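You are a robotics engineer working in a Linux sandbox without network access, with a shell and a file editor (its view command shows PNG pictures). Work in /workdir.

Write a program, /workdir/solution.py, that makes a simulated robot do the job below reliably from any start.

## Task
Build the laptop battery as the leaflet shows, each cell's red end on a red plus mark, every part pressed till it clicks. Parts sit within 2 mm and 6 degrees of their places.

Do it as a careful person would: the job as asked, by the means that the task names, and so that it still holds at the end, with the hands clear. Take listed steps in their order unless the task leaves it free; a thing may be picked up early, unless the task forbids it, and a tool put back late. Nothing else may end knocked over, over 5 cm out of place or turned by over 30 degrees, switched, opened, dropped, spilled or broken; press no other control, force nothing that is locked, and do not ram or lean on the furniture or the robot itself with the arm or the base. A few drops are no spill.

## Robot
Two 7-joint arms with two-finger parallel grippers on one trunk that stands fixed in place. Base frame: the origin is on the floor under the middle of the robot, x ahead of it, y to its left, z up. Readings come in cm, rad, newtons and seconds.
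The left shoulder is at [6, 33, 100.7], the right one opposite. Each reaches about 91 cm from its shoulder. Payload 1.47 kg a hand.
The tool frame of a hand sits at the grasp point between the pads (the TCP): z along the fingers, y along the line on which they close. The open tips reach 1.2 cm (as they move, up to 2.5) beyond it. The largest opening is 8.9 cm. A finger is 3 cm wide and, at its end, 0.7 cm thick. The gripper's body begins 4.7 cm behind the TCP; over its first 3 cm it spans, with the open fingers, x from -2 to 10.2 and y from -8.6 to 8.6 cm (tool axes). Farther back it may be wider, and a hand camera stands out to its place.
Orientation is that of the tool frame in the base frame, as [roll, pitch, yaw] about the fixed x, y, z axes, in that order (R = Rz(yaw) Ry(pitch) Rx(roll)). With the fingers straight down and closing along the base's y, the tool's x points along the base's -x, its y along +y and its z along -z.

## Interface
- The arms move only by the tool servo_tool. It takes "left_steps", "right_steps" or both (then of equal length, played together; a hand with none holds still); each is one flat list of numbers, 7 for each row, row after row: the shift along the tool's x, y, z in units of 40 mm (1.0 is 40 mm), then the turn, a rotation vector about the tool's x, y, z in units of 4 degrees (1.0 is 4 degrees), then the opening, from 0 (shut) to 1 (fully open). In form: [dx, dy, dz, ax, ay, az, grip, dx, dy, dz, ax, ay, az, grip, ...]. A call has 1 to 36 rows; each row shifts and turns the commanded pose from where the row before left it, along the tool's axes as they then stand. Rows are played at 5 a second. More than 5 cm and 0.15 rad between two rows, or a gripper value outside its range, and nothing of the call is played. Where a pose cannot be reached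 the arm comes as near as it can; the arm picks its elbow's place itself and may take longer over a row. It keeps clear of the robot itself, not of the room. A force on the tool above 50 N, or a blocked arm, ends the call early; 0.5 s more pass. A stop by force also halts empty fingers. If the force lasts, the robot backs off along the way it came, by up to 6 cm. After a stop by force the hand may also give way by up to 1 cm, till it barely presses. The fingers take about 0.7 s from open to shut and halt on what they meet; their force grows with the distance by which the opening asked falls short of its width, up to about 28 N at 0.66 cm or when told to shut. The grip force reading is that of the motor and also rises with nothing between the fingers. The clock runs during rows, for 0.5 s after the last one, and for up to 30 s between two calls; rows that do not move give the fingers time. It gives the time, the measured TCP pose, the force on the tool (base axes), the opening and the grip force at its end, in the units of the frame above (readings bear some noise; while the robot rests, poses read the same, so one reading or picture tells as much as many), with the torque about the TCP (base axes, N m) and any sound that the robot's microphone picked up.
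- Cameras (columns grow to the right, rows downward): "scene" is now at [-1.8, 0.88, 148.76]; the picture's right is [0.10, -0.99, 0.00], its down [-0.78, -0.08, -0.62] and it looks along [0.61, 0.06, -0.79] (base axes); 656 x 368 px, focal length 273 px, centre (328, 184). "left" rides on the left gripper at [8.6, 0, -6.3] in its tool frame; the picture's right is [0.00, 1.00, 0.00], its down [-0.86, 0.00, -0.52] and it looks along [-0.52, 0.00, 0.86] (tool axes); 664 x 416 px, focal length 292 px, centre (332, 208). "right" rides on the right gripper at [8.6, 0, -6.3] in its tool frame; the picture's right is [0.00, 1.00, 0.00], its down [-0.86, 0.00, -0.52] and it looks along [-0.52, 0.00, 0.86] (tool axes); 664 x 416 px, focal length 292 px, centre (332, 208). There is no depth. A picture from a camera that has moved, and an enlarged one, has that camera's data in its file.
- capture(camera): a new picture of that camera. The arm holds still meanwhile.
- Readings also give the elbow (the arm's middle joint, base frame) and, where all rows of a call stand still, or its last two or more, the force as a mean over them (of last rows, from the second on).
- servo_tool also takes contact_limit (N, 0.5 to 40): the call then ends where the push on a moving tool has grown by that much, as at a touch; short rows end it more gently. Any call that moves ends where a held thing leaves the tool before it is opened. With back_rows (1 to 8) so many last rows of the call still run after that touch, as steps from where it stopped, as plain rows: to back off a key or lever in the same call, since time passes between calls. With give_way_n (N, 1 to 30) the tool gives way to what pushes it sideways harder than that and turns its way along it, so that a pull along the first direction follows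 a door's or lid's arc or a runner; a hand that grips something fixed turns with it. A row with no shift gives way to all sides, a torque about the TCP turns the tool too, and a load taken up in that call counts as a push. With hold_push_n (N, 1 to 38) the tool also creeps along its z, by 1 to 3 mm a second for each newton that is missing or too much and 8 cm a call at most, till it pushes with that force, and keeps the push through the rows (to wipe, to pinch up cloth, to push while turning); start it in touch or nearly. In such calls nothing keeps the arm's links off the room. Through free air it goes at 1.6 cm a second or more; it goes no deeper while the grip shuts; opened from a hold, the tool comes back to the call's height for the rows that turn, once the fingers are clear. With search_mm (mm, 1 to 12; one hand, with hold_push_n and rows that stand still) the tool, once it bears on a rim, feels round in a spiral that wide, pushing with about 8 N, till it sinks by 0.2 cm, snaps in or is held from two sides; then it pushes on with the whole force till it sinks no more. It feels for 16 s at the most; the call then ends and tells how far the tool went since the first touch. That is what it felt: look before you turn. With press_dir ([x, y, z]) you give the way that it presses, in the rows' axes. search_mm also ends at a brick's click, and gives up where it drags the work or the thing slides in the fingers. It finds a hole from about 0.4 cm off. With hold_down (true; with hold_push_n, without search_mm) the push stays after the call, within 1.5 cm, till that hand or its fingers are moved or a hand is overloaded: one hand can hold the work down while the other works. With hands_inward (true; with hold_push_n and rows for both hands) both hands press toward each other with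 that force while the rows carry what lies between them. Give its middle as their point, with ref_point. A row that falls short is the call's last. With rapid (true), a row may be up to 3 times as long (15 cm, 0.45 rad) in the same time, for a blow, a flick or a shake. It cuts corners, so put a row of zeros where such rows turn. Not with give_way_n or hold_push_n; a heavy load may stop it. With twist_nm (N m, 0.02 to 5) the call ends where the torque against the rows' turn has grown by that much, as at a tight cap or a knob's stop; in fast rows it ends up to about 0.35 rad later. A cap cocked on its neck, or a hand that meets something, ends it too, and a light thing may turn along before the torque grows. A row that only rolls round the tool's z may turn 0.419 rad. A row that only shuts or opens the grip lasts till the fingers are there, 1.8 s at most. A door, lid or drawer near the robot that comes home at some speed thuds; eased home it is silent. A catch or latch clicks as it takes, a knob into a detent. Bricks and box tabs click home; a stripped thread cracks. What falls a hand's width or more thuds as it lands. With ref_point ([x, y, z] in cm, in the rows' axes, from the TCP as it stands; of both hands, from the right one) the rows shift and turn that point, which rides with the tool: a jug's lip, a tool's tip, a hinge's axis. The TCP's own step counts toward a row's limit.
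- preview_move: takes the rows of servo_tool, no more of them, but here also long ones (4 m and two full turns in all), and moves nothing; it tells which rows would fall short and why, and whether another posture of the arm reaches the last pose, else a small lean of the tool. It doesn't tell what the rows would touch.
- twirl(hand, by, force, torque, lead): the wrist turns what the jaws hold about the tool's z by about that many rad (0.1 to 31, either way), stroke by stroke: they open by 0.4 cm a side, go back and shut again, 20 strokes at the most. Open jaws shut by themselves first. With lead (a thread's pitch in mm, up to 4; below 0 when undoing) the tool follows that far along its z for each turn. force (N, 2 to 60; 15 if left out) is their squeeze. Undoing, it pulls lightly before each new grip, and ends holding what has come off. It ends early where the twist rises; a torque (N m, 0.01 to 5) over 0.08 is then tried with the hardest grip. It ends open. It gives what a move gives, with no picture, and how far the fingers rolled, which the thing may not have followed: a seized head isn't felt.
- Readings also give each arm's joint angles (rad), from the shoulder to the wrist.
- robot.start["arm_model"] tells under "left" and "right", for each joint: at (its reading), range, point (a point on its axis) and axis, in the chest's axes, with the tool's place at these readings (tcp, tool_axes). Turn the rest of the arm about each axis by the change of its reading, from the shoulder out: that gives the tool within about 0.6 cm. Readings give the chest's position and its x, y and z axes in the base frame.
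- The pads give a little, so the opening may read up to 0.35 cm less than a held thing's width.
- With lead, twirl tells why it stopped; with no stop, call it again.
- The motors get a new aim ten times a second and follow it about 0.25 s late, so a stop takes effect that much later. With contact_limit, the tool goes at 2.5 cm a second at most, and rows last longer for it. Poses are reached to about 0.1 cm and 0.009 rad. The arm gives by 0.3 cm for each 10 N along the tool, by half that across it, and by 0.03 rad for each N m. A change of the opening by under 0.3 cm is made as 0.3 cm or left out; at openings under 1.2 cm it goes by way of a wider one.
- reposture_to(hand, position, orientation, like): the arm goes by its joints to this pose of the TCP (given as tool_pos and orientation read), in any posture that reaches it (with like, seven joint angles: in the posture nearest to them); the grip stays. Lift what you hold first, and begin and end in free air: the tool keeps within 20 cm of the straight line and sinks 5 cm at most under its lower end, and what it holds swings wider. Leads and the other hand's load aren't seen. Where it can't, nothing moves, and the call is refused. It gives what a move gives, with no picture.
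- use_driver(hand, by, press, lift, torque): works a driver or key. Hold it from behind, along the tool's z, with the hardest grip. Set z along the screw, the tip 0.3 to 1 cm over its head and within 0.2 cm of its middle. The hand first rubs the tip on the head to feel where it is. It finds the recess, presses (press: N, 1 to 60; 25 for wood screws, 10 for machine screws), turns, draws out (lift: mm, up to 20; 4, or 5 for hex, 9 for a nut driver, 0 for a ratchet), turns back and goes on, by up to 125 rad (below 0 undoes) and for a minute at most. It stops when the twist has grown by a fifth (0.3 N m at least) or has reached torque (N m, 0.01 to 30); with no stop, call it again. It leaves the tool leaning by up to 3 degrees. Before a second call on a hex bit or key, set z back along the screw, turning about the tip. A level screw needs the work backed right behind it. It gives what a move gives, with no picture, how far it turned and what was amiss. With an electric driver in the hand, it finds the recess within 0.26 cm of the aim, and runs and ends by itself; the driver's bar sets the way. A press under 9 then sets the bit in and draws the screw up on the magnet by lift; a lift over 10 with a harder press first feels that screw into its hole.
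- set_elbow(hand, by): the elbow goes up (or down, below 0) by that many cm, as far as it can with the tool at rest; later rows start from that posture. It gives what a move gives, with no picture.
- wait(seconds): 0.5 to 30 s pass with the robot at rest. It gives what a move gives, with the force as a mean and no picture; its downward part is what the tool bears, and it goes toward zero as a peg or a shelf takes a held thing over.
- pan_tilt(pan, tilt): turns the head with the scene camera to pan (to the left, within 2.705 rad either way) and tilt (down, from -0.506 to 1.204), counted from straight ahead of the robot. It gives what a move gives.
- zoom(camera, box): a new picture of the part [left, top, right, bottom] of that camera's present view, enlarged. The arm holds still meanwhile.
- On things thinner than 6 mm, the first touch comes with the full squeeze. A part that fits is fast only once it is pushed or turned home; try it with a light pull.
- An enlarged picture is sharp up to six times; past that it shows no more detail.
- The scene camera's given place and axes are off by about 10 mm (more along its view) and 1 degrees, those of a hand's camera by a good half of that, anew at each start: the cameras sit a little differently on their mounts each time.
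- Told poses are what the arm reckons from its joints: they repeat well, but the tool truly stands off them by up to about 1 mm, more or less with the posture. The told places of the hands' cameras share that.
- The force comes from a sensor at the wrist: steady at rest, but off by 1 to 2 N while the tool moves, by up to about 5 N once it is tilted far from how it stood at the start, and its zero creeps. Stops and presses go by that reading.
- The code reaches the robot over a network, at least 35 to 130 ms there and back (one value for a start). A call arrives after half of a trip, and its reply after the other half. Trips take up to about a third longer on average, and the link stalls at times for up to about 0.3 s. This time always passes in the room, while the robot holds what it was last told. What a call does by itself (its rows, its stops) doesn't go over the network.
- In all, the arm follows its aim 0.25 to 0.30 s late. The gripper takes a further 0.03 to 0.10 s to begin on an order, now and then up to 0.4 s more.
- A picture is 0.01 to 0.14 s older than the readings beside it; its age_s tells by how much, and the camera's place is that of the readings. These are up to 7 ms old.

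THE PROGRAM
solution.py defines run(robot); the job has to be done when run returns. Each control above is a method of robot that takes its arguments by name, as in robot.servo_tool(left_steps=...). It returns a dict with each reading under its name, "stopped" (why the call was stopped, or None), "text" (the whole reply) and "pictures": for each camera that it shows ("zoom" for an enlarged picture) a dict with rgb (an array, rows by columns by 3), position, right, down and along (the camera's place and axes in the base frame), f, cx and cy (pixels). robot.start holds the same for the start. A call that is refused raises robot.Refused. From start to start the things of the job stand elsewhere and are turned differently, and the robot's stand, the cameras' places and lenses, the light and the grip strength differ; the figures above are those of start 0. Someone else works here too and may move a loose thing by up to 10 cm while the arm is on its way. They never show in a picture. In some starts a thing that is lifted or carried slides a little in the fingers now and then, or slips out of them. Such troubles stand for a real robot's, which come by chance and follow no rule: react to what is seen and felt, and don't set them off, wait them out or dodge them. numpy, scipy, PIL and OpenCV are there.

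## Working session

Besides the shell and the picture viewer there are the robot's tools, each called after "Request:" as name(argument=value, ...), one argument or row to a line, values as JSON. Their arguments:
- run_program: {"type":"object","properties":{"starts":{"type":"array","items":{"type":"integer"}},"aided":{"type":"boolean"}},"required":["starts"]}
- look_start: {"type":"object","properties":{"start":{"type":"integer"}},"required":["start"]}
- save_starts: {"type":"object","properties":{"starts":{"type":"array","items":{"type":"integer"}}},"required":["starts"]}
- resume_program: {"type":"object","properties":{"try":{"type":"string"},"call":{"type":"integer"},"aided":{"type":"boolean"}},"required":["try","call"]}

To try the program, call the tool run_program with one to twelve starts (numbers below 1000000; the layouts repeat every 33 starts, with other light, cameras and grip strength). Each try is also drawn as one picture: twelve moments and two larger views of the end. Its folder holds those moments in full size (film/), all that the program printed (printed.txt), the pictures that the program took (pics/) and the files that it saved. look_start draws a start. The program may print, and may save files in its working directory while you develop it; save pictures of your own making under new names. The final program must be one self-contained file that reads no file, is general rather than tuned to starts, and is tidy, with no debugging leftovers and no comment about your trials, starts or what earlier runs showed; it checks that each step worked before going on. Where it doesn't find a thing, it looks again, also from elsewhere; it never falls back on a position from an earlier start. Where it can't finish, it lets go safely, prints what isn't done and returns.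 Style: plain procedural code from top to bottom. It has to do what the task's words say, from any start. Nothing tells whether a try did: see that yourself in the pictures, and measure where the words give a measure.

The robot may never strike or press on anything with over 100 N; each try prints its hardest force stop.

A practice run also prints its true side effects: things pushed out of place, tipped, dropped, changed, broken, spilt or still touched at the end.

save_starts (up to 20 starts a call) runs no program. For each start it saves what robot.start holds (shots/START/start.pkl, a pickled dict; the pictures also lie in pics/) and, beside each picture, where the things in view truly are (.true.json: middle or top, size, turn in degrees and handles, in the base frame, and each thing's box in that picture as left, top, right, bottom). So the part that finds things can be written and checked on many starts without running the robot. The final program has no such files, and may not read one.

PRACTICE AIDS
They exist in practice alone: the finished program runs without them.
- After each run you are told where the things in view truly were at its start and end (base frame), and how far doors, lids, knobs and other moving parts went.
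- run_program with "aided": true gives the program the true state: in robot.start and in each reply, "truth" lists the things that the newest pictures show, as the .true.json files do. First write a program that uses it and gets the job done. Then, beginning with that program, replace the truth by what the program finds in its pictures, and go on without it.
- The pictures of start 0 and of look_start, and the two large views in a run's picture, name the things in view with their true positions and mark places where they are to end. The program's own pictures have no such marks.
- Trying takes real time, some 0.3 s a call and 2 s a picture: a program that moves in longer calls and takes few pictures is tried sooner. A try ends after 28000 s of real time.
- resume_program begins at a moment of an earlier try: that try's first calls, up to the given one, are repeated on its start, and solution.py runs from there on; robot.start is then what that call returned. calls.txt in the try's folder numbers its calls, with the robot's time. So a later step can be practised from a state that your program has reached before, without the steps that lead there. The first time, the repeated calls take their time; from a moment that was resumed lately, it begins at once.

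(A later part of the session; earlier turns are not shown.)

```bash
cd /workdir; cat src/c_cam.py src/d_travel.py src/e_cal.py
```

```text
# ---------------------------------------------------------------- pictures

def tip_reach(opening):
    """How far the finger tips stand beyond the tool's origin at this opening."""
    return float(np.interp(opening, (0, 1.6, 2.2, 3.1, 4.5, 6.7, 8.9), (2.48, 2.53, 2.53, 2.5, 2.38, 1.96, 1.24)))


def told_camera(picture):
    axes = np.stack([picture["right"], picture["down"], picture["along"]], axis=1)
    return pose(picture["position"], Rotation.from_matrix(axes).as_matrix())


def project(view, points):
    local = apply(inverse(view["camera"]), points)
    return local[..., :2] / np.maximum(local[..., 2:], 0.5) * view["f"] + view["centre"]


def sample(image, pixels, outside=0):
    pixels = (pixels - 0.5).astype(np.float32)
    return cv2.remap(image, pixels[..., 0], pixels[..., 1], cv2.INTER_LINEAR, borderValue=outside)


def finger_mask(view, opening):
    """1 where the fingers and their links leave the picture free."""
    free = np.ones(view["rgb"].shape[:2], np.uint8)
    tip, gap = tip_reach(opening), opening / 2
    for side in (-1, 1):
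        plate = grid((-1.68, 1.68), (gap - 0.08, gap + 0.75), (tip + 0.06, tip - 4.2))
        back = grid((-1.0, 1.0), (gap, gap + 1.4), (tip - 0.8, tip - 4.2))
        links = np.vstack([grid((-1.7, 1.7), (gap - 0.08, gap + 1.7), (tip - 3.9,)),
                           grid((-1.7, 1.7), (0.3, gap + 5.5), (tip - 7.0,))])
        for shape in (plate, back, links):
            pixels = project(view, apply(view["tool"], shape * (1, side, 1)))
            cv2.fillConvexPoly(free, cv2.convexHull(np.round(pixels - 0.5).astype(np.int32)), 0)
    return free


def photograph(robot, hand, points=None):
    """A picture from the hand, enlarged round the given points, with its camera's true pose."""
    servo(robot, hand, aim[hand])
    whole = robot.start["pictures"][hand]
    if points is None:
        picture = take_readings(robot.capture(camera=hand))["pictures"][hand]
    else:
        size = np.array(whole["rgb"].shape[1::-1], float)
        pixels = project({"camera": aim[hand] @ mount[hand] @ lens[hand], "f": whole["f"],
                          "centre": (whole["cx"], whole["cy"])}, points)
        half = size / 2 * np.clip((np.ptp(pixels, axis=0) / size).max(), 0.2, 0.98)
        middle = np.clip((pixels.min(axis=0) + pixels.max(axis=0)) / 2, half, size - half)
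        box = np.r_[middle - half, middle + half].tolist()
        picture = take_readings(robot.zoom(camera=hand, box=box))["pictures"]["zoom"]
    told = told_camera(picture)
    view = {"rgb": picture["rgb"].astype(np.float32) / white[hand], "f": picture["f"],
            "centre": (picture["cx"], picture["cy"]), "told": told, "hand": hand,
            "camera": told @ lens[hand], "tool": told @ inverse(mount[hand])}
    view["free"] = finger_mask(view, now[hand + "_opening"])
    return view


def top_view(view, frame, span, cell):
    """The picture laid out on the frame's xy plane: colours, validity and each pixel's xy."""
    xs, ys = (np.arange(low + cell / 2, high, cell) for low, high in (span[:2], span[2:]))
    xy = np.stack(np.meshgrid(xs, ys), axis=-1)
    pixels = project(view, apply(frame, np.dstack([xy, np.zeros(xy.shape[:2])])))
    shrink = cell * view["f"] / abs(view["camera"][2, 3] - frame[2, 3])
    image = sample(cv2.GaussianBlur(view["rgb"], (0, 0), max(0.4, 0.4 * shrink)), pixels)
    return image, sample(view["free"].astype(np.float32), pixels) > 0.99, xy


def blobs(mask, cell, least, most):
    """The connected patches of the mask with an area between least and most (cm2)."""
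    count, labels, stats, _ = cv2.connectedComponentsWithStats(mask.astype(np.uint8))
    return [labels == k for k in range(1, count) if least < stats[k, cv2.CC_STAT_AREA] * cell ** 2 < most]


def morph(mask, operation, size, cell):
    pixels = 2 * int(size / cell / 2) + 1
    kernel = cv2.getStructuringElement(cv2.MORPH_ELLIPSE, (pixels, pixels))
    return cv2.morphologyEx(mask.astype(np.uint8), operation, kernel) > 0


def is_red(image):
    red, green, blue = np.moveaxis(image, -1, 0)
    return (red > 1.6 * green + 0.03) & (red > 1.6 * blue + 0.03)


def finger_points(opening, width=None):
    """Points on the fingers (tool frame), with the stretch that they cross in closing to the width."""
    tip, gap = tip_reach(opening), opening / 2
    inner = gap if width is None else width / 2 + 0.1
    finger = np.vstack([grid(np.linspace(-1.6, 1.6, 9), (inner, gap, gap + 0.33, gap + 0.65), (tip,)),
                        grid((-1.6, 1.6), (gap, gap + 0.65), tip - np.array([0.5, 1.0, 2.0, 3.0])),
                        grid(np.linspace(-1.0, 1.0, 5), (gap + 1.0, gap + 1.3), (tip - 0.9,))])
    return np.vstack([finger, finger * (1, -1, 1)])


def body_points(opening):
    """Points a little outside the finger links, the gripper's body, the camera and the wrist."""
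    tip, gap = tip_reach(opening), opening / 2
    return np.vstack([grid((-2.0, 2.0), (-gap - 2.0, gap + 2.0), (tip - 3.7,)),
                      grid((-2.3, 2.3), (-gap - 6.2, gap + 6.2), (tip - 6.5,)),
                      grid((-2.5, 2.0, 6.5, 10.8), (-4.5, -1.5, 1.5, 4.5), (-4.2,)),
                      grid((-4.5, 11.2), (-5.0, 0.0, 5.0), (-9.0, -13.0)),
                      grid((-6.0, 0.0, 6.0), (-6.0, 0.0, 6.0), (-18.0, -24.0))])


def cargo_points(kind, held):
    steps = [np.linspace(-half, half, int(2 * half) + 2) for half in HALF[kind]]
    return apply(held, grid(steps[0], steps[1], steps[2][[0, -1]]))


def travel(robot, hand, goal, cargo=np.zeros((0, 3))):
    """Goes by the joints to the goal, on a way that keeps the hand and its load off everything."""
    joints = posture(hand, goal)
    if joints is None:
        return False
    if "bench" not in world:
        return reposture(robot, hand, goal, joints)
    heights = widened(height_map(), 0.5)
    points = np.vstack([finger_points(now[hand + "_opening"]), body_points(now[hand + "_opening"]), cargo])
    start = aim[hand]
    needed = min(0.8, headroom(heights, apply(start, points)).min() - 0.2)
    if headroom(heights, apply(goal, points)).min() < 0.3:
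        return False
    routes = [[], [pose(goal[:3, 3], start[:3, :3])]]
    for shift in ((0, 0, 3), (-6, 0, 3), (-6, 0, 9), (-14, 0, 6), (-14, 0, 14)):
        routes += [[pose(shift) @ start], [pose(shift) @ goal], [pose(shift) @ start, pose(shift) @ goal]]
    for route in routes:
        stops = [np.array(now[hand + "_joint angles"]), *(posture(hand, stop) for stop in route), joints]
        if any(stop is None for stop in stops):
            continue
        way = np.vstack([np.linspace(a, b, int(np.abs(a - b).max() / 0.05) + 2) for a, b in zip(stops, stops[1:])])
        if all(headroom(heights, apply(forward(hand, angles)[0], points)).min() > min(needed, 0.3) for angles in way):
            return all(reposture(robot, hand, stop, angles) for stop, angles in zip(route + [goal], stops[1:]))
    return False


def park(robot, hand):
    side = 1 if hand == "left" else -1
    goal = pose(arms[hand]["point"][0] + (30, 2 * side, -2)) @ tool_turn(0)
    if np.linalg.norm(aim[hand] - goal) > 0.01 and not travel(robot, hand, goal):
        raise RuntimeError(f"the {hand} arm cannot be drawn back")


def take_over(robot, hand):
    """Draws the other arm back, so that this one has the bench to itself."""
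    park(robot, HANDS[1 - HANDS.index(hand)])
    world["hand"] = hand


def span(hand, point):
    return np.linalg.norm((point - arms[hand]["point"][0])[:2])


def look_down(robot, hand, target, height, yaws):
    """Brings the camera straight over the target, with the first yaw that the arm can take."""
    for pitch in (CAMERA_PITCH, 18.0):
        for yaw in yaws:
            turn = tool_turn(yaw, pitch)
            if travel(robot, hand, pose(target + (0, 0, height) - apply(turn, mount[hand][:3, 3])) @ turn):
                return True
    return False


def look_from(robot, hand, target, distance, yaws, pitch=0.0):
    """Points the camera at the target from one of these sides, leaning the hand to reach."""
    outward = heading(target - arms[hand]["point"][0])
    for lean in (0, 8, 16, 24, 32):
        for yaw in yaws:
            turn = turned("zyz", [outward, -lean, -outward]) @ tool_turn(yaw, pitch)
            if travel(robot, hand, pose(target - apply(turn @ mount[hand], (0, 0, distance))) @ turn):
                return True
    return False


# ---------------------------------------------------------------- tray and camera calibration

def spot_tray(view, height):
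    """The tray's rough pose from its six red squares, or None."""
    cell, frame = 0.1, pose((*view["camera"][:2, 3], height + TRAY_FLOOR))
    image, valid, xy = top_view(view, frame, (-35, 35, -35, 35), cell)
    squares = blobs(morph(is_red(image) & valid, cv2.MORPH_CLOSE, 0.4, cell), cell, 0.3, 2.2)
    spots = np.array([xy[square].mean(axis=0) @ (1, 1j) for square in squares])
    marks = PLUS_MARKS[:, :2] @ (1, 1j)
    best, found = 0.0, None
    for first, last in itertools.permutations(spots, 2):
        scale = (last - first) / (marks[2] - marks[0])
        if not 0.8 < abs(scale) < 1.25:
            continue
        origin = first - scale * marks[0]
        matches = np.sum(np.abs((origin + scale * marks)[:, None] - spots).min(axis=1) < 0.7)
        if matches < 5:
            continue
        guess = frame @ pose((origin.real, origin.imag, -TRAY_FLOOR)) @ turned("z", np.degrees(np.angle(scale)))
        ends = apply(guess, grid((13.2 * abs(scale), -8.5 * abs(scale)), (-0.4, 0.4), (TRAY_FLOOR,)))
        shade = sample(view["rgb"], project(view, ends)[None]).mean(axis=(0, 2))
        score = matches + shade[:2].mean() - shade[2:].mean()
        if score > best:
            best, found = score, guess
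    return found


def plus_pixels(view, guess):
    """The middles of the white crosses that show clearly: (mark's number, pixel)."""
    cell = 0.025
    arm = np.abs(np.arange(-0.5 + cell / 2, 0.5, cell))
    bar = (arm[:, None] < 0.36) & (arm[None, :] < 0.085)
    cross = cv2.GaussianBlur((bar | bar.T).astype(np.float32), (0, 0), 1.5)
    found = []
    for number, mark in enumerate(PLUS_MARKS):
        frame = guess @ pose(mark)
        image, valid, _ = top_view(view, frame, (-1.1, 1.1, -1.1, 1.1), cell)
        match = cv2.matchTemplate(np.ascontiguousarray(image[..., 1]), cross, cv2.TM_CCOEFF_NORMED)
        if valid.all() and match.max() > 0.85:
            weight = np.maximum(match - match.max() + 0.05, 0)
            row, column = [(weight * index).sum() / weight.sum() for index in np.indices(match.shape)]
            offset = (np.array([column, row]) - (len(match) - 1) / 2) * cell
            found.append((number, project(view, apply(frame, (*offset, 0)))))
    return found


def solve_camera(hand, sightings, height=None):
    """Fits the camera's mounting error and the tray's pose to the crosses seen."""
    guess = tray[hand]

    def tray_of(values):
        return guess @ nudge(np.r_[values[6:9], 0, 0, values[9]])

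    def misses(values):
        marks = apply(tray_of(values), PLUS_MARKS)
        rows = [0.01 * values[:3], values[3:6]]
        for view, number, pixel in sightings:
            camera = view["told"] @ nudge(values[:6])
            miss = project({**view, "camera": camera}, marks[number]) - pixel
            rows.append(miss * 25 / view["f"])
        if height is not None:
            rows.append([5 * (tray_of(values)[2, 3] - height)])
        return np.concatenate(rows)

    solution = least_squares(misses, np.zeros(10), loss="soft_l1", f_scale=0.05)
    lens[hand], tray[hand] = nudge(solution.x[:6]), tray_of(solution.x)
    return np.median(np.abs(solution.fun))


def find_tray(robot, hand):
    """Looks over the bench ahead until the tray shows."""
    for x, y in ((55, 0), (55, 15), (55, -15), (68, 0), (45, 0)):
        if look_down(robot, hand, np.array([x, y, ROUGH_BENCH_HEIGHT]), 34, (0, 30, -30)):
            view = photograph(robot, hand)
            view["rgb"] /= np.percentile(view["rgb"][view["free"] > 0], 80, axis=0)
            found = spot_tray(view, ROUGH_BENCH_HEIGHT)
            if found is not None:
                return found
    raise RuntimeError("the tray was not found")


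def calibrate(robot, hand):
    """Learns the camera's true mounting, the colour cast and the tray's pose for this hand."""
    along = heading(tray[hand][:3, 0])
    middle = apply(tray[hand], PLUS_MARKS.mean(axis=0))
    sightings, mounts = [], []
    for yaw, pitch, shift in ((90, CAMERA_PITCH, 0), (90, CAMERA_PITCH, 11), (90, CAMERA_PITCH, -11),
                              (180, 5, 0), (-90, 5, 7), (-90, 5, -7), (0, 20, 0)):
        if not look_from(robot, hand, middle + shift * tray[hand][:3, 0], 26, [along + yaw], pitch):
            continue
        view = photograph(robot, hand, apply(tray[hand], corners((15, 6, 0.1))))
        mounts.append(inverse(read_tool(hand)) @ view["told"])
        if not sightings:
            image, valid, xy = top_view(view, tray[hand], (-16, 16, -7, 7), 0.1)
            pale = valid & (image.mean(axis=2) > np.percentile(image.mean(axis=2)[valid], 70))
            colour = np.median(image[pale], axis=0)
            white[hand] = white[hand] * colour
            view["rgb"] /= colour
        guess = spot_tray(view, tray[hand][2, 3])
        if guess is not None and guess[:3, 0] @ tray[hand][:3, 0] > 0.9:
            sightings += [(view, number, pixel) for number, pixel in plus_pixels(view, guess)]
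    if len(sightings) < 14 or solve_camera(hand, sightings) > 0.06:
        raise RuntimeError(f"the {hand} camera could not be calibrated on the tray")
    mean = np.mean(mounts, axis=0)
    mount[hand] = pose(mean[:3, 3], Rotation.from_matrix(mean[:3, :3]).as_matrix())

    # A touch on the tray's floor ties the heights seen to the finger tips.
    set_jaws(robot, hand, 0.0)
    for x in (0.0, 6.9, -6.9):
        for flip in (0, 180):
            floor = raised(tray[hand], TRAY_FLOOR + tip_reach(0)) @ pose((x, 0, 0)) @ tool_turn(flip)
            if travel(robot, hand, raised(floor, 4)):
                servo(robot, hand, raised(floor, 1.2))
                touched = feel(robot, hand, raised(floor, -1.0))
                height = read_tool(hand)[2, 3] - tip_reach(0) - TRAY_FLOOR
                servo(robot, hand, raised(floor, 5))
                if touched and abs(height - tray[hand][2, 3]) < 0.6:
                    solve_camera(hand, sightings, height)
                    set_jaws(robot, hand, FULL_OPENING)
                    return
    raise RuntimeError(f"the {hand} hand did not feel the tray's floor")


def prepare(robot):
    for store in (now, sounds, arms, world):
        store.clear()
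    take_readings(robot.start)
    load_arms(robot.start)
    for hand in HANDS:
        aim[hand], jaws[hand] = read_tool(hand), FULL_OPENING
        mount[hand] = inverse(aim[hand]) @ told_camera(robot.start["pictures"][hand])
        lens[hand], white[hand] = np.eye(4), np.full(3, 160, np.float32)
    for hand in HANDS:
        park(robot, hand)
    tray["left"] = find_tray(robot, "left")
    calibrate(robot, "left")
    park(robot, "left")
    tray["right"] = tray["left"]
    calibrate(robot, "right")
    strips = round((BENCH[1] - BENCH[0]) / MAP_CELL)
    world.update(bench=tray["right"], hand="right", leaflet=np.full(strips, BENCH[3]), loose=[], seated=[], missed=[])
```

```bash
cd /workdir; cat src/f_see.py src/g_map.py
```

```text
# ---------------------------------------------------------------- seeing the parts

def ramp(value, nothing, full):
    return np.clip((value - nothing) / (full - nothing), 0, 1)


def likeness(colour, image):
    """How much each pixel looks like the named surface."""
    red, green, blue = np.log(np.moveaxis(image, -1, 0) + 0.02)
    blueness = blue - (red + green) / 2
    if colour == "teal":
        return ramp(green - red, 0.25, 0.5) * ramp(blue - green, 0.1, 0.03) * ramp(blue - green, -0.16, -0.1)
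    if colour == "green":
        return ramp(green - red, 0.1, 0.25) * ramp(blue - green, -0.05, -0.11)
    if colour == "red":
        return ramp(green - red, -0.35, -0.7)
    if colour == "yellow":
        return ramp(blueness, -0.15, -0.45) * ramp(green - red, -0.55, -0.4)
    if colour == "grey":
        return ramp(blueness, -0.015, 0.04) * ramp(blueness, 0.14, 0.08) * ramp(green, -1.3, -0.7)
    if colour == "dark":
        return ramp(green, 0.0, -1.3) * ramp(blueness, 0.3, 0.14)
    return ramp(green, -1.3, 0.0)


def box(half, middle=(0, 0, 0), rounding=0.0, chamfer=0.0):
    """Points that span a box whose upright edges are rounded and whose others are chamfered."""
    turns = np.radians(np.arange(0, 360, 22.5))
    ring = np.c_[np.cos(turns), np.sin(turns), 0 * turns]
    rims = [corners(np.array(half) - (rounding, rounding, drop))[:, None] + ring * (rounding - chamfer + drop)
            for drop in (0.0, chamfer)]
    return np.unique(np.reshape(rims, (-1, 3)), axis=0) + middle


def barrel(start, end, radius):
    return np.array([(x, radius * np.cos(a), radius * np.sin(a))
                     for x in (start, end) for a in np.radians(np.arange(0, 360, 10))])


# The convex surfaces whose outlines are fitted to the pictures.
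SURFACES = {
    "board": [("green", box((6.44, 0.795, 0.065), (0, 0, -0.335))), ("pale", box((0.47, 0.61, 0.19), (5.7, 0, 0)))],
    "block": [("yellow", box((1.39, 0.79, 0.8), rounding=0.12, chamfer=0.04))],
    "cell": [("teal", barrel(-3.23, 2.24, 0.875)), ("red", barrel(2.24, 3.235, 0.893))],
    "lid": [("dark", box((11.27, 3.39, 0.43), (0, 0, -0.04))), ("pale", box((5.03, 0.66, 0), (0, -2.2, 0.6)))],
    "foot": [("grey", box((1.18, 0.775, 0.535), rounding=0.17))],
    "tray": [("dark", box(HALF["tray"], (0, 0, 0.6)))]}

# What tells a part from above: colour, least share of it, x from, x to, y from, y to.
PATTERNS = {
    "lid": [("dark", 0.5, -10.5, 9.5, -1.0, 3.0), ("pale", 0.45, -4.7, 4.7, -2.7, -1.7),
            ("dark", 0.5, -10.5, -5.8, -2.8, -1.5), ("dark", 0.5, 5.8, 10.5, -2.8, -1.5)],
    "board": [("green", 0.4, -6.2, -2.3, -0.6, 0.6), ("green", 0.3, 2.3, 5.0, -0.6, 0.6),
              ("pale", 0.55, 5.3, 6.1, -0.4, 0.4)],
    "cell": [("teal", 0.55, -3.1, 2.0, -0.7, 0.7), ("red", 0.45, 2.3, 3.2, -0.7, 0.7)],
    "block": [("yellow", 0.45, -1.4, 1.4, -0.8, 0.8)],
    "foot": [("grey", 0.5, -1.15, 1.15, -0.75, 0.75)]}


def outline(view, points):
    """Evenly spread points on the shape's outline in the view, and their outward normals."""
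    pixels = project(view, points)
    ring = cv2.convexHull(pixels.astype(np.float32), returnPoints=False)[:, 0]
    ring = np.r_[ring, ring[0]]
    sides = np.diff(pixels[ring], axis=0)
    length = np.r_[0, np.cumsum(np.linalg.norm(sides, axis=1) + 1e-6)]
    count = int(np.clip(np.linalg.norm(np.ptp(points, axis=0)) * 12, 48, 120))
    spots = (np.arange(count) + 0.5) / count * length[-1]
    side = np.searchsorted(length, spots) - 1
    normals = sides[side, ::-1] * (1, -1) / np.diff(length)[side, None]
    return np.stack([np.interp(spots, length, axis) for axis in points[ring].T], axis=1), normals


def find_edges(view, colour, points, reach):
    """Looks across the shape's outline for the surface's edge.  Gives the outline's visible
    points, the plane through the camera in which each one's edge lies, and its clearness."""
    points, normals = outline(view, points)
    local = apply(inverse(view["camera"]), points)
    scale = view["f"] / np.maximum(local[:, 2:], 0.5)
    step = max(0.02, 0.5 / np.median(scale))
    count = int(np.ceil(reach / step))
    offsets = np.arange(-count - 6, count + 7) * step * scale
    pixels = project(view, points)[:, None] + offsets[..., None] * normals[:, None]
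    tangent = (normals[:, ::-1] * (1, -1) * scale * step)[:, None]
    profile = np.mean([sample(view["rgb"], pixels + k * tangent) for k in range(-3, 4)], axis=0)
    free = sample(view["free"], pixels) > 0

    inward = np.r_[np.ones(5), 0, 0, 0, -np.ones(5)] / 5
    contrast = correlate1d(likeness(colour, profile), inward, axis=1)
    slope = gaussian_filter1d(np.log(profile + 0.1), 1.2, axis=1, order=1)
    sharpness = np.linalg.norm(slope, axis=2) + 2 * np.ptp(slope, axis=2)
    score = (sharpness * np.maximum(contrast, 0) * minimum_filter1d(free, 13, axis=1))[:, 6:-6]
    best, rows = score.argmax(axis=1) + 6, np.arange(len(points))
    near = best[:, None] + np.arange(-2, 3)
    peak = sharpness[rows[:, None], near] ** 3 + 1e-12
    found = project(view, points) + normals * ((offsets[rows[:, None], near] * peak).sum(1) / peak.sum(1))[:, None]
    planes = np.c_[normals, -np.sum(normals * (found - view["centre"]), axis=1) / view["f"]]
    planes = planes / np.linalg.norm(planes, axis=1, keepdims=True) @ view["camera"][:3, :3].T
    planes = np.c_[planes, -planes @ view["camera"][:3, 3]]
    clear = ramp(contrast[rows, best], 0.05, 0.25) * ramp(sharpness[rows, best], 0.01, 0.03) * (score.max(axis=1) > 0)
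    visible = free[:, count:count + 13].all(axis=1)
    return points[visible], planes[visible], clear[visible]


def fit_part(kind, guess, views, slack, reach=0.6):
    """Fits the part's outline to the views.  The slack says how far the pose may leave the
    guess along and about its own axes (cm, degrees).  Gives the pose and the share of the
    outline that lies on an edge."""
    stiffness = (0.1 / np.r_[slack[:3], np.radians(slack[3:])]) ** 2
    change, share = np.zeros(6), 0.0
    for width in np.r_[reach, np.geomspace(reach, 0.12, 5)]:
        frame = guess @ nudge(change)
        found = [find_edges(view, colour, apply(frame, points), width)
                 for view in views for colour, points in SURFACES[kind]]
        points, planes, clear = (np.concatenate(column) for column in zip(*found))
        if clear.sum() < 8:
            return guess, 0.0
        misses = np.sum(points * planes[:, :3], axis=1) + planes[:, 3]
        turning = np.cross(points - frame[:3, 3], planes[:, :3])
        slopes = np.c_[planes[:, :3] @ guess[:3, :3], turning @ guess[:3, :3]]
        step = np.zeros(6)
        for spread in width * np.array([0.6, 0.4, 0.25, 0.25]):
            weights = clear / (1 + ((misses + slopes @ step) / spread) ** 2) ** 2
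            step = -np.linalg.solve(slopes.T * weights @ slopes + np.diag(stiffness),
                                    slopes.T * weights @ misses + stiffness * change)
        change += step
        share = np.mean(clear * np.exp(-((misses + slopes @ step) / 0.08) ** 2))
    return guess @ nudge(change), share


# ---------------------------------------------------------------- what lies on the bench

def bench_view(view, level, cell):
    return top_view(view, raised(world["bench"], level), BENCH, cell)


def note_leaflet(view):
    """Notes, for each strip of the bench, where the leaflet's foot stands behind the work board."""
    image, valid, xy = bench_view(view, TABLE_LEVEL, MAP_CELL)
    paper = (image[..., 2] < 1.02 * image[..., :2].mean(axis=2)) & (image[..., 1] > 0.45)
    paper = morph(paper & valid & (xy[..., 1] > WORK_BOARD[3] + 0.6), cv2.MORPH_OPEN, 0.5, MAP_CELL)
    for sheet in blobs(paper, MAP_CELL, 12, np.inf):
        foot = minimum_filter1d(np.where(sheet, xy[..., 1], np.inf).min(axis=0), 15)
        world["leaflet"] = np.minimum(world["leaflet"], foot)


def height_map(without=None, loose=True):
    """The height of whatever stands on the bench, in the tray's frame."""
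    ys = np.arange(BENCH[2] + MAP_CELL / 2, BENCH[3], MAP_CELL)
    heights = np.clip((ys[:, None] - world["leaflet"]) * LEAFLET_SLOPE, 0, LEAFLET_HEIGHT) + TABLE_LEVEL
    solids = [grid(area[:2], area[2:4], area[4:]) for area in FITTINGS]
    for part in world["seated"] + [part for part in world["loose"] if loose and part is not without]:
        frame = inverse(world["bench"]) @ part["pose"]
        solids.append(apply(frame, corners(HALF[part["kind"]])))
        if part["kind"] == "lid":
            solids.append(apply(frame, corners(RIDGE_HALF) + RIDGE_MIDDLE))
    tops = np.full(heights.shape, TABLE_LEVEL, np.float32)
    for solid in sorted(solids, key=lambda solid: solid[:, 2].max()):
        cells = ((solid[:, :2] - (BENCH[0], BENCH[2])) / MAP_CELL).astype(np.int32)
        cv2.fillConvexPoly(tops, cv2.convexHull(cells), solid[:, 2].max())
    return np.maximum(heights, tops).astype(np.float32)


def widened(heights, margin):
    size = 2 * round(margin / MAP_CELL) + 1
    return cv2.dilate(heights, cv2.getStructuringElement(cv2.MORPH_ELLIPSE, (size, size)))


def headroom(heights, points):
    """How high each point (base frame) stands over the height map."""
    local = apply(inverse(world["bench"]), points)
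    cells = ((local[..., :2] - (BENCH[0], BENCH[2])) / MAP_CELL).astype(int)
    cells = np.clip(cells, 0, np.array(heights.shape[::-1]) - 1)
    return local[..., 2] - heights[cells[..., 1], cells[..., 0]]


def match_pattern(kind, shares, valid, cell):
    """For each pixel, how well the part's pattern lies there, and at what heading."""
    size = int(np.hypot(*HALF[kind][:2]) / cell) + 5
    offsets = np.stack(np.meshgrid(*[np.arange(-size, size + 1) * cell] * 2), axis=-1) @ (1, 1j)

    def mean_over(image, local, area, margin=0.0):
        inside = (ramp(np.minimum(local.real - area[0], area[1] - local.real) + margin, -cell / 2, cell / 2)
                  * ramp(np.minimum(local.imag - area[2], area[3] - local.imag) + margin, -cell / 2, cell / 2))
        return cv2.filter2D(image, -1, (inside / inside.sum()).astype(np.float32), borderType=cv2.BORDER_CONSTANT)

    headings = np.arange(0, 360 if len(PATTERNS[kind]) > 1 else 180, 10)
    scores = []
    for degrees in headings:
        local = offsets * np.exp(-1j * np.radians(degrees))
        gains = [mean_over(shares[colour], local, area) - least for colour, least, *area in PATTERNS[kind]]
        if kind == "foot":
            gains[0] -= 1.5 * ramp(mean_over(shares["grey"], local, PATTERNS[kind][0][2:], 0.9), 0.55, 1)
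        scores.append(np.where(np.min(gains, axis=0) > 0, np.mean(gains, axis=0), 0))
    return np.max(scores, axis=0) * valid, headings[np.argmax(scores, axis=0)]


def hides(view, part, point, margin):
    """Whether the part, grown by the margin, covers the point in this view."""
    shape = project(view, apply(part["pose"], corners(np.array(HALF[part["kind"]]) + (margin, margin, 0))))
    return cv2.pointPolygonTest(cv2.convexHull(shape.astype(np.float32)), project(view, point).tolist(), False) > 0


def in_sight(view, part):
    half = np.array(HALF[part["kind"]]) + 0.3
    points = grid(np.linspace(-1, 1, 9), np.linspace(-1, 1, 3), (0,)) * half
    return sample(view["free"], project(view, apply(part["pose"], points))[None]).mean()


def find_parts(view):
    """The loose parts that show in a view from above."""
    cell, level = 0.25, 1.0
    image, valid, xy = bench_view(view, level, cell)
    valid &= xy[..., 1] < np.interp(xy[..., 0], np.linspace(*BENCH[:2], len(world["leaflet"])), world["leaflet"]) + 1
    left, top, width, height = cv2.boundingRect(valid.astype(np.uint8))
    image, valid, xy = (array[top:top + height, left:left + width] for array in (image, valid, xy))
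    spots = apply(world["bench"], np.dstack([xy, np.full(valid.shape, level)]))
    ground = spots[..., 2] - headroom(widened(height_map(loose=False), 0.4), spots)
    shares = {colour: likeness(colour, image) * valid for pattern in PATTERNS.values() for colour, *_ in pattern}

    # The feet differ from the work board by a faint tint only, so the board's own tint is taken out.
    bare = valid & (np.ptp(image, axis=2) < 0.04 * image[..., 1]) & (np.abs(ground - world["bench"][2, 3]) < 0.2)
    weight = bare[..., None] + np.full(3, 1e-3, np.float32)
    tint = cv2.GaussianBlur(np.where(bare[..., None], image, 1) * weight, (0, 0), 4 / cell)
    evened = image * cv2.GaussianBlur(weight, (0, 0), 4 / cell) / tint
    shares["grey"] = ramp(likeness("grey", evened), 0.42, 0.72) * ramp(evened[..., 1], 0.45, 0.55) * valid

    eye, found = view["camera"][:3, 3], []
    closed = any(part["kind"] == "lid" for part in world["seated"])
    for kind in PATTERNS:
        if sum(part["kind"] == kind for part in world["seated"]) == len(SEATS[kind]):
            continue
        scores, headings = match_pattern(kind, shares, valid, cell)
        peaks = np.argwhere((scores > 0) & (scores == cv2.dilate(scores, np.ones((5, 5), np.uint8))))
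        for spot in sorted(map(tuple, peaks), key=lambda spot: -scores[spot]):
            others = [part for part in found + world["seated"] if part["kind"] == kind]
            if kind == "foot" and not closed:
                others = found + [{"kind": "tray", "pose": raised(world["bench"], HALF["tray"][2])}]
            if any(hides(view, other, spots[spot], 0.3 if other["kind"] == kind else 0.7) for other in others):
                continue
            middle = eye + (spots[spot] - eye) * (ground[spot] + HALF[kind][2] - eye[2]) / (spots[spot][2] - eye[2])
            guess = pose(middle, world["bench"][:3, :3]) @ turned("z", headings[spot])
            fitted, share = fit_part(kind, guess, [view], (1, 1, 0.05, 0.5, 0.5, 20))
            if share > 0.4 or kind != "lid":
                found.append({"kind": kind, "pose": fitted if share > 0.4 else guess, "share": share, "score": scores[spot]})
    return [part for part in found if in_sight(view, part) > 0.85]


def note_parts(view):
    """Brings the list of loose parts up to date for the stretch of bench that the view shows."""
    note_leaflet(view)
    found = find_parts(view)
    kept = [old for old in world["loose"] if in_sight(view, old) < 1 and not any(
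        new["kind"] == old["kind"] and hides(view, new, old["pose"][:3, 3], 0.4) for new in found)]
    world["loose"] = kept + found
```

```bash
cd /workdir; cat src/h_look.py src/i_plan.py
```

```text
def lying_poses(kind, rough):
    """The ways in which a part seen from above at this rough pose may lie."""
    level = pose(rough[:3, 3]) @ turned("z", heading(rough[:3, 0]))
    if kind in ("block", "foot"):
        turns = [turned("zyz", [toward, 28, yaw - toward]) for toward in range(0, 360, 60) for yaw in (-20, 20)]
        turns += [turned("z", yaw) @ side for yaw in (-25, 0, 25) for side in (pose(), turned("x", 90), turned("y", 90))]
    else:
        turns = [turned("y", pitch) for pitch in (0, -10, 10)]
    return [raised(level, rise) @ turn for rise in (0, -0.7) for turn in turns]


def settle(kind, frame):
    """Of the poses in which a round or plain part looks the same, the most upright one."""
    if kind == "cell":
        return frame @ turned("x", np.degrees(np.arctan2(-frame[2, 1], frame[2, 2])))
    return frame @ turned("x", 180) if kind == "foot" and frame[2, 2] < 0 else frame


def locate(kind, rough, views):
    """The part's whole pose from views of several sides, and how well it fits them."""
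    slack = (2, 2, 2, 0.1 if kind == "cell" else 30, 30, 30)
    frame, _ = max((fit_part(kind, guess, views, slack) for guess in lying_poses(kind, rough)), key=lambda fit: fit[1])
    frame, share = fit_part(kind, frame, views, slack, 0.25)
    return settle(kind, frame), share


def block_sense(frame, views):
    """Which way up and round the block lies, by its dark fins; None while they do not show."""
    across = np.linspace(-0.6, 0.6, 31)
    patches = [(1, (0, 0, 1), grid(np.linspace(0.75, 1.25, 12), across, (0.8,)).reshape(12, 31, 3)),
               (1, (1, 0, 0), grid((1.39,), across, np.linspace(0.3, 0.7, 12)).reshape(31, 12, 3).swapaxes(0, 1)),
               (-1, (1, 0, 0), grid((1.39,), across, np.linspace(-0.72, -0.5, 12)).reshape(31, 12, 3).swapaxes(0, 1))]
    options = [frame @ turned("zx", [yaw, roll]) for yaw in (0, 180) for roll in (0, 90, 180, 270)]
    scores = np.zeros(len(options))
    for number, option in enumerate(options):
        for sign, normal, points in patches:
            ripples = []
            for view in views:
                pixels, sight = project(view, apply(option, points)), view["camera"][:3, 3] - option[:3, 3]
                facing = angle(option[:3, :3] @ normal, sight / np.linalg.norm(sight)) < 68
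                if facing and sample(view["free"], pixels).all():
                    profile = sample(view["rgb"], pixels)[..., 0].mean(axis=0)
                    ripples.append(np.abs(profile[2:] - profile[:-2]).mean() / profile.mean())
            if ripples:
                scores[number] += sign * (ramp(max(ripples), 0.05, 0.15) - 0.3)
    second, best = np.argsort(scores)[-2:]
    return options[best] if scores[best] > max(0.6, scores[second] + 0.5) else None


def picture_of(robot, hand, kind, frame, margin):
    return photograph(robot, hand, apply(frame, corners(np.array(HALF[kind]) + (margin, margin, 0))))


def survey(robot, wide=False):
    """Looks the whole bench over; a wide survey also looks from other places."""
    for hand in sorted(HANDS, key=lambda hand: hand != world["hand"]):
        take_over(robot, hand)
        set_jaws(robot, hand, FULL_OPENING)
        side = np.sign(apply(inverse(world["bench"]), arms[hand]["point"][0])[0])
        for x, y in ((32, -5), (30, 14), (6, 14), (6, -6), (10, -18)) if wide else ((19, 6), (19, -14)):
            if look_down(robot, hand, apply(world["bench"], (side * x, y, 0)), 32, (0, 20, -20, 180)):
                note_parts(photograph(robot, hand))


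def examine(robot, hand, part):
    """Finds the part afresh from above, then measures it from two or three sides.
    Gives its new entry in the list of loose parts, or None if it is not there."""
    kind, middle = part["kind"], part["pose"][:3, 3]
    distance = 26 if kind == "lid" else 20
    outward = heading(middle - arms[hand]["point"][0])
    along = heading(part["pose"][:3, 0])
    yaws = [outward + turn for turn in (0, 45, -45, 90, -90, 135, -135)]
    if kind in ("lid", "board"):
        yaws = sorted((along + 90, along - 90), key=lambda yaw: -np.cos(np.radians(yaw - outward))) + yaws
    take_over(robot, hand)
    set_jaws(robot, hand, FULL_OPENING)
    if not look_down(robot, hand, middle, distance, yaws):
        return None
    note_parts(photograph(robot, hand))
    near = [other for other in world["loose"]
            if other["kind"] == kind and np.linalg.norm((other["pose"][:3, 3] - middle)[:2]) < 3]
    if not near:
        return None
    part = min(near, key=lambda other: np.linalg.norm(other["pose"][:3, 3] - middle))
    rough, along = part["pose"], heading(part["pose"][:3, 0])
    views = [picture_of(robot, hand, kind, rough, 2.5)]
    for sides in [(90, -90, 0, 180)] + [(0, 180, 45, -135)] * (kind in ("block", "foot")):
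        if look_from(robot, hand, rough[:3, 3], distance, along + np.array(sides[:2])) or \
                look_from(robot, hand, rough[:3, 3], distance, along + np.array(sides[2:])):
            views.append(picture_of(robot, hand, kind, rough, 2.5))
    frame, share = locate(kind, rough, views)
    if share < 0.5:
        return None
    if kind == "block":
        sensed = block_sense(frame, views)
        for side in (180, 0, -90, 90):
            if sensed is None and look_from(robot, hand, frame[:3, 3], distance, [heading(frame[:3, 0]) + side], -12):
                views.append(picture_of(robot, hand, kind, frame, 2.0))
                sensed = block_sense(frame, views)
        if sensed is None:
            return None
        frame = sensed
    part["pose"] = frame
    return part


# ---------------------------------------------------------------- choosing a grasp

def within_reach(hand, *goals):
    return all(posture(hand, goal) is not None for goal in goals)


def seating_poses(kind, seat, held, leeway=0.0):
    """The tool poses that put the held part into the seat with the fingers clear of the tray."""
    in_part = inverse(held)
    width = 2 * np.abs(in_part[:3, 1]) @ (RIDGE_HALF if kind == "lid" else HALF[kind])
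    tips = apply(in_part, grid((-1.6, 1.6), (0,), (tip_reach(width),)))
    lowest, least, most = SEAT_GRIP[kind]
    crosswise = abs(in_part[1, 1]) > 0.9 or kind in ("block", "foot") and abs(in_part[0, 1]) > 0.9
    if (not crosswise or in_part[2, 2] > -0.87 or tips[:, 2].min() < lowest - 0.05 - leeway / 2
            or not least - 0.1 - leeway < tips[:, 0].mean() < most + 0.1 + leeway):
        return []
    return [seat @ turned("z", yaw) @ in_part for yaw in ((0, 180) if kind == "foot" else (0,))]


def resting_pitches(kind, held, width):
    """The tool pitches at which the held part can be set down, with their costs, best first.
    A part that does not end upright will have to be rolled over again."""
    options = []
    for pitch in range(-20, 60, 5):
        tool = tool_turn(0, pitch)
        up = (tool @ held)[2, :3]
        if kind == "cell":
            up = np.array([up[0], 0.0, np.hypot(up[1], up[2])])
        residual = np.degrees(np.arccos(min(np.abs(up).max(), 1.0)))
        rolls = 0 if up[2] > 0.7 or kind == "foot" and up[2] < -0.7 else 2 if up[2] < -0.7 else 1
        drop = bottom(kind, tool @ held) - apply(tool, grid((-1.6, 1.6), (0,), (tip_reach(width),)))[:, 2].min()
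        if residual < (30 if kind in ("block", "foot") else 12) and drop < 0.15:
            options.append((5 * rolls + 0.08 * residual + 0.01 * abs(pitch) + 5 * max(drop + 0.1, 0), pitch))
    return sorted(options)


def bottom(kind, frame):
    """The height of the part's lowest point."""
    if kind == "cell":
        return frame[2, 3] - abs(frame[2, 0]) * HALF[kind][0] - np.hypot(*frame[2, 1:3]) * HALF[kind][1]
    return frame[2, 3] - np.abs(frame[2, :3]) @ HALF[kind]


def grip_frames(kind, frame):
    """The pairs of faces that the fingers can take: a frame with y across them and z
    upward, the half sizes in that frame, and whether they are a cell's round sides."""
    middle, half = {"lid": (RIDGE_MIDDLE, RIDGE_HALF), "board": ((0, 0, 0), (3.0, 0.8, 0.4))}.get(kind, ((0, 0, 0), HALF[kind]))
    axes = np.vstack([np.eye(3), -np.eye(3)])
    for across in axes[[1, 4]] if kind in ("lid", "board") else axes:
        up = max((axis for axis in axes if axis @ across == 0), key=lambda axis: frame[2, :3] @ axis)
        if abs(frame[2, :3] @ across) < 0.62:
            turn = np.stack([np.cross(across, up), across, up], axis=1)
            yield frame @ pose(middle, turn), np.abs(turn.T) @ half, kind == "cell" and across[0] == 0


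def grasp_options(part):
    """Every grasp that takes enough of the part and clears its surroundings, cheapest first:
    (cost, tool pose, opening, width, the part's pose in the tool's frame once gripped)."""
    kind = part["kind"]
    heights = height_map(without=part)
    tight, roomy = widened(heights, 0.1), widened(heights, 0.4)
    lowest = SEAT_GRIP[kind][0] - (RIDGE_MIDDLE[2] if kind == "lid" else 0)
    shifts = {"lid": (0, 1.8, 3.7), "board": (0, 0.7, 1.4, 2.1), "cell": (0, 0.9, 1.8)}.get(kind, (0, 0.5, 1.0))
    pitches = (0, 7, 14, 21, 28) + (45, 55) * (kind in ("block", "foot"))
    options = []
    for frame, half, round_sides in grip_frames(kind, part["pose"]):
        width = 2 * half[1]
        rolls = (0, 7, 14, 20) if round_sides else (0, 3, 6) if kind == "lid" else (0, 6)
        face = (grid(np.linspace(-half[0], half[0], 27), (0,), np.linspace(-0.24, 0, 5)) if round_sides else
                grid(np.linspace(-half[0], half[0], 27), (half[1],), np.linspace(-half[2], half[2], 9)))
        face_area = 2 * half[0] * (0.53 if round_sides else 2 * half[2])
        choices = grid(np.unique(np.outer(pitches, (1, -1))), np.unique(np.outer(rolls, (1, -1))),
                       np.unique(np.outer(shifts, (1, -1))), lowest + np.array([-0.75, -0.45, -0.2, 0, 0.15, 0.35]))
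        pitch, roll, shift, low = choices.T
        turns = Rotation.from_euler("XY", np.c_[180 + roll, pitch], degrees=True).as_matrix()
        for gap, gap_cost in ((0.6, 0.0), (0.3, 0.4)):
            opening = width + 2 * gap
            fingers = np.einsum("nij,pj->npi", turns, finger_points(opening, width))
            depth = (low - fingers[..., 2].min(axis=1)) / turns[:, 2, 2]
            origins = np.outer(shift, (1, 0, 0)) + depth[:, None] * turns[:, :, 2]
            areas = []
            for side in (1, -1):
                on_pad = np.einsum("nji,npj->npi", turns, face * (1, side, 1) - origins[:, None])
                covered = ramp(np.abs(on_pad[..., 0]), 1.65, 1.45) * ramp(on_pad[..., 2] - tip_reach(width), -0.05, -0.15)
                areas.append(covered.mean(axis=1) * face_area)
            area = np.min(areas, axis=0)
            fingers = apply(frame, fingers + origins[:, None])
            body = apply(frame, np.einsum("nij,pj->npi", turns, body_points(opening)) + origins[:, None])
            allowed = (area > 0.5) & (headroom(tight, fingers).min(axis=1) > 0.08) & (headroom(roomy, body).min(axis=1) > 0)
            cost = (gap_cost + 0.025 * np.abs(pitch) + (0.04 if round_sides else 0.2) * np.abs(roll) + 0.2 * np.abs(shift)
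                    + 3 * np.maximum(1.1 - area, 0) + 0.3 * np.abs(low - lowest) + 0.3 * (width > 2.2)
                    + 1.5 * ramp(headroom(roomy, fingers).min(axis=1), 0.14, 0.0))
            for k in np.flatnonzero(allowed):
                square = pose((shift[k], 0, 0)) @ tool_turn(0, pitch[k]) @ pose((0, 0, depth[k]))
                options.append((cost[k], frame @ pose(origins[k], turns[k]), opening, width,
                                inverse(frame @ square) @ part["pose"]))
    return sorted(options, key=lambda option: option[0])


def backed_off(tool, by):
    """The tool moved as nearly upward as it can with the part staying between the fingers."""
    way = np.array([0.0, 0.0, 1.0]) - tool[2, 1] * tool[:3, 1]
    return pose(by * way / np.linalg.norm(way)) @ tool


def plan_grasp(part, seat):
    """The cheapest grasp and hand, preferring those from which the part can go straight
    into its seat: (hand, tool pose, opening, width, held pose), or None."""
    kind, best, least = part["kind"], None, np.inf
    for cost, tool, opening, width, held in grasp_options(part):
        if cost >= least:
            break
        cost += 2 * sum(np.linalg.norm((tool - missed) * (3, 3, 3, 1)) < 0.9 for missed in world["missed"])
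        for hand in HANDS:
            own = cost + 0.2 * (hand != world["hand"])
            if own >= least or np.linalg.norm(apply(tool, (0, 0, -24.7)) - arms[hand]["point"][0]) > 73:
                continue
            goals = seating_poses(kind, tray[hand] @ pose(seat), held)
            direct = any(within_reach(hand, goal, raised(goal, HOVER)) for goal in goals)
            if not direct and own + RELAY_COST < least:
                own += RELAY_COST + min([option[0] for option in resting_pitches(kind, held, width)] + [np.inf])
            elif not direct:
                continue
            if own < least and within_reach(hand, tool, backed_off(tool, APPROACH)):
                best, least = (hand, tool, opening, width, held), own
    return best


def resting_places(hand, kind, held, width):
    """Tool poses that lay the held part on a free stretch of the work board, best first."""
    heights = height_map()
    flat = np.abs(heights) < 0.01
    room = -cv2.distanceTransform(flat.astype(np.uint8), cv2.DIST_L2, 5) * MAP_CELL
    heights = widened(heights, 0.4)
    hand_points = np.vstack([finger_points(width + 1.2, width)[::3] + (0, 0, -0.3), body_points(width + 1.2)])
    spots = apply(world["bench"], grid(np.arange(-30, 31, 1.5), np.arange(-16, 13, 1.0), (0,)))
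    remote = np.array([max(span(either, spot) for either in HANDS) for spot in spots])
    options = []
    for cost, pitch in resting_pitches(kind, held, width)[:3]:
        for yaw in range(0, 360, 30):
            turn = tool_turn(yaw, pitch)
            tool = pose(-(turn @ held)[:3, 3] * (1, 1, 0) - (0, 0, bottom(kind, turn @ held))) @ turn
            outline_points = apply(tool, cargo_points(kind, held)) * (1, 1, 0)
            free = headroom(room, spots[:, None] + outline_points).min(axis=1)
            fits = headroom(heights, spots[:, None] + apply(tool, hand_points)).min(axis=1) > 0
            costs = cost + 0.15 * np.maximum(remote - 62, 0) + np.maximum(2.6 - free, 0) + 0.1 * abs(np.sin(np.radians(2 * yaw)))
            costs += 0.01 * np.linalg.norm(spots - world["bench"][:3, 3], axis=1)
            order = [k for k in np.argsort(costs) if fits[k] and free[k] > 0.5]
            options += [(costs[k], pose(spots[k]) @ tool) for k in order[:40:4]]
    for _, tool in sorted(options, key=lambda option: option[0]):
        if within_reach(hand, tool, raised(tool, HOVER + 0.5)):
            yield tool
```

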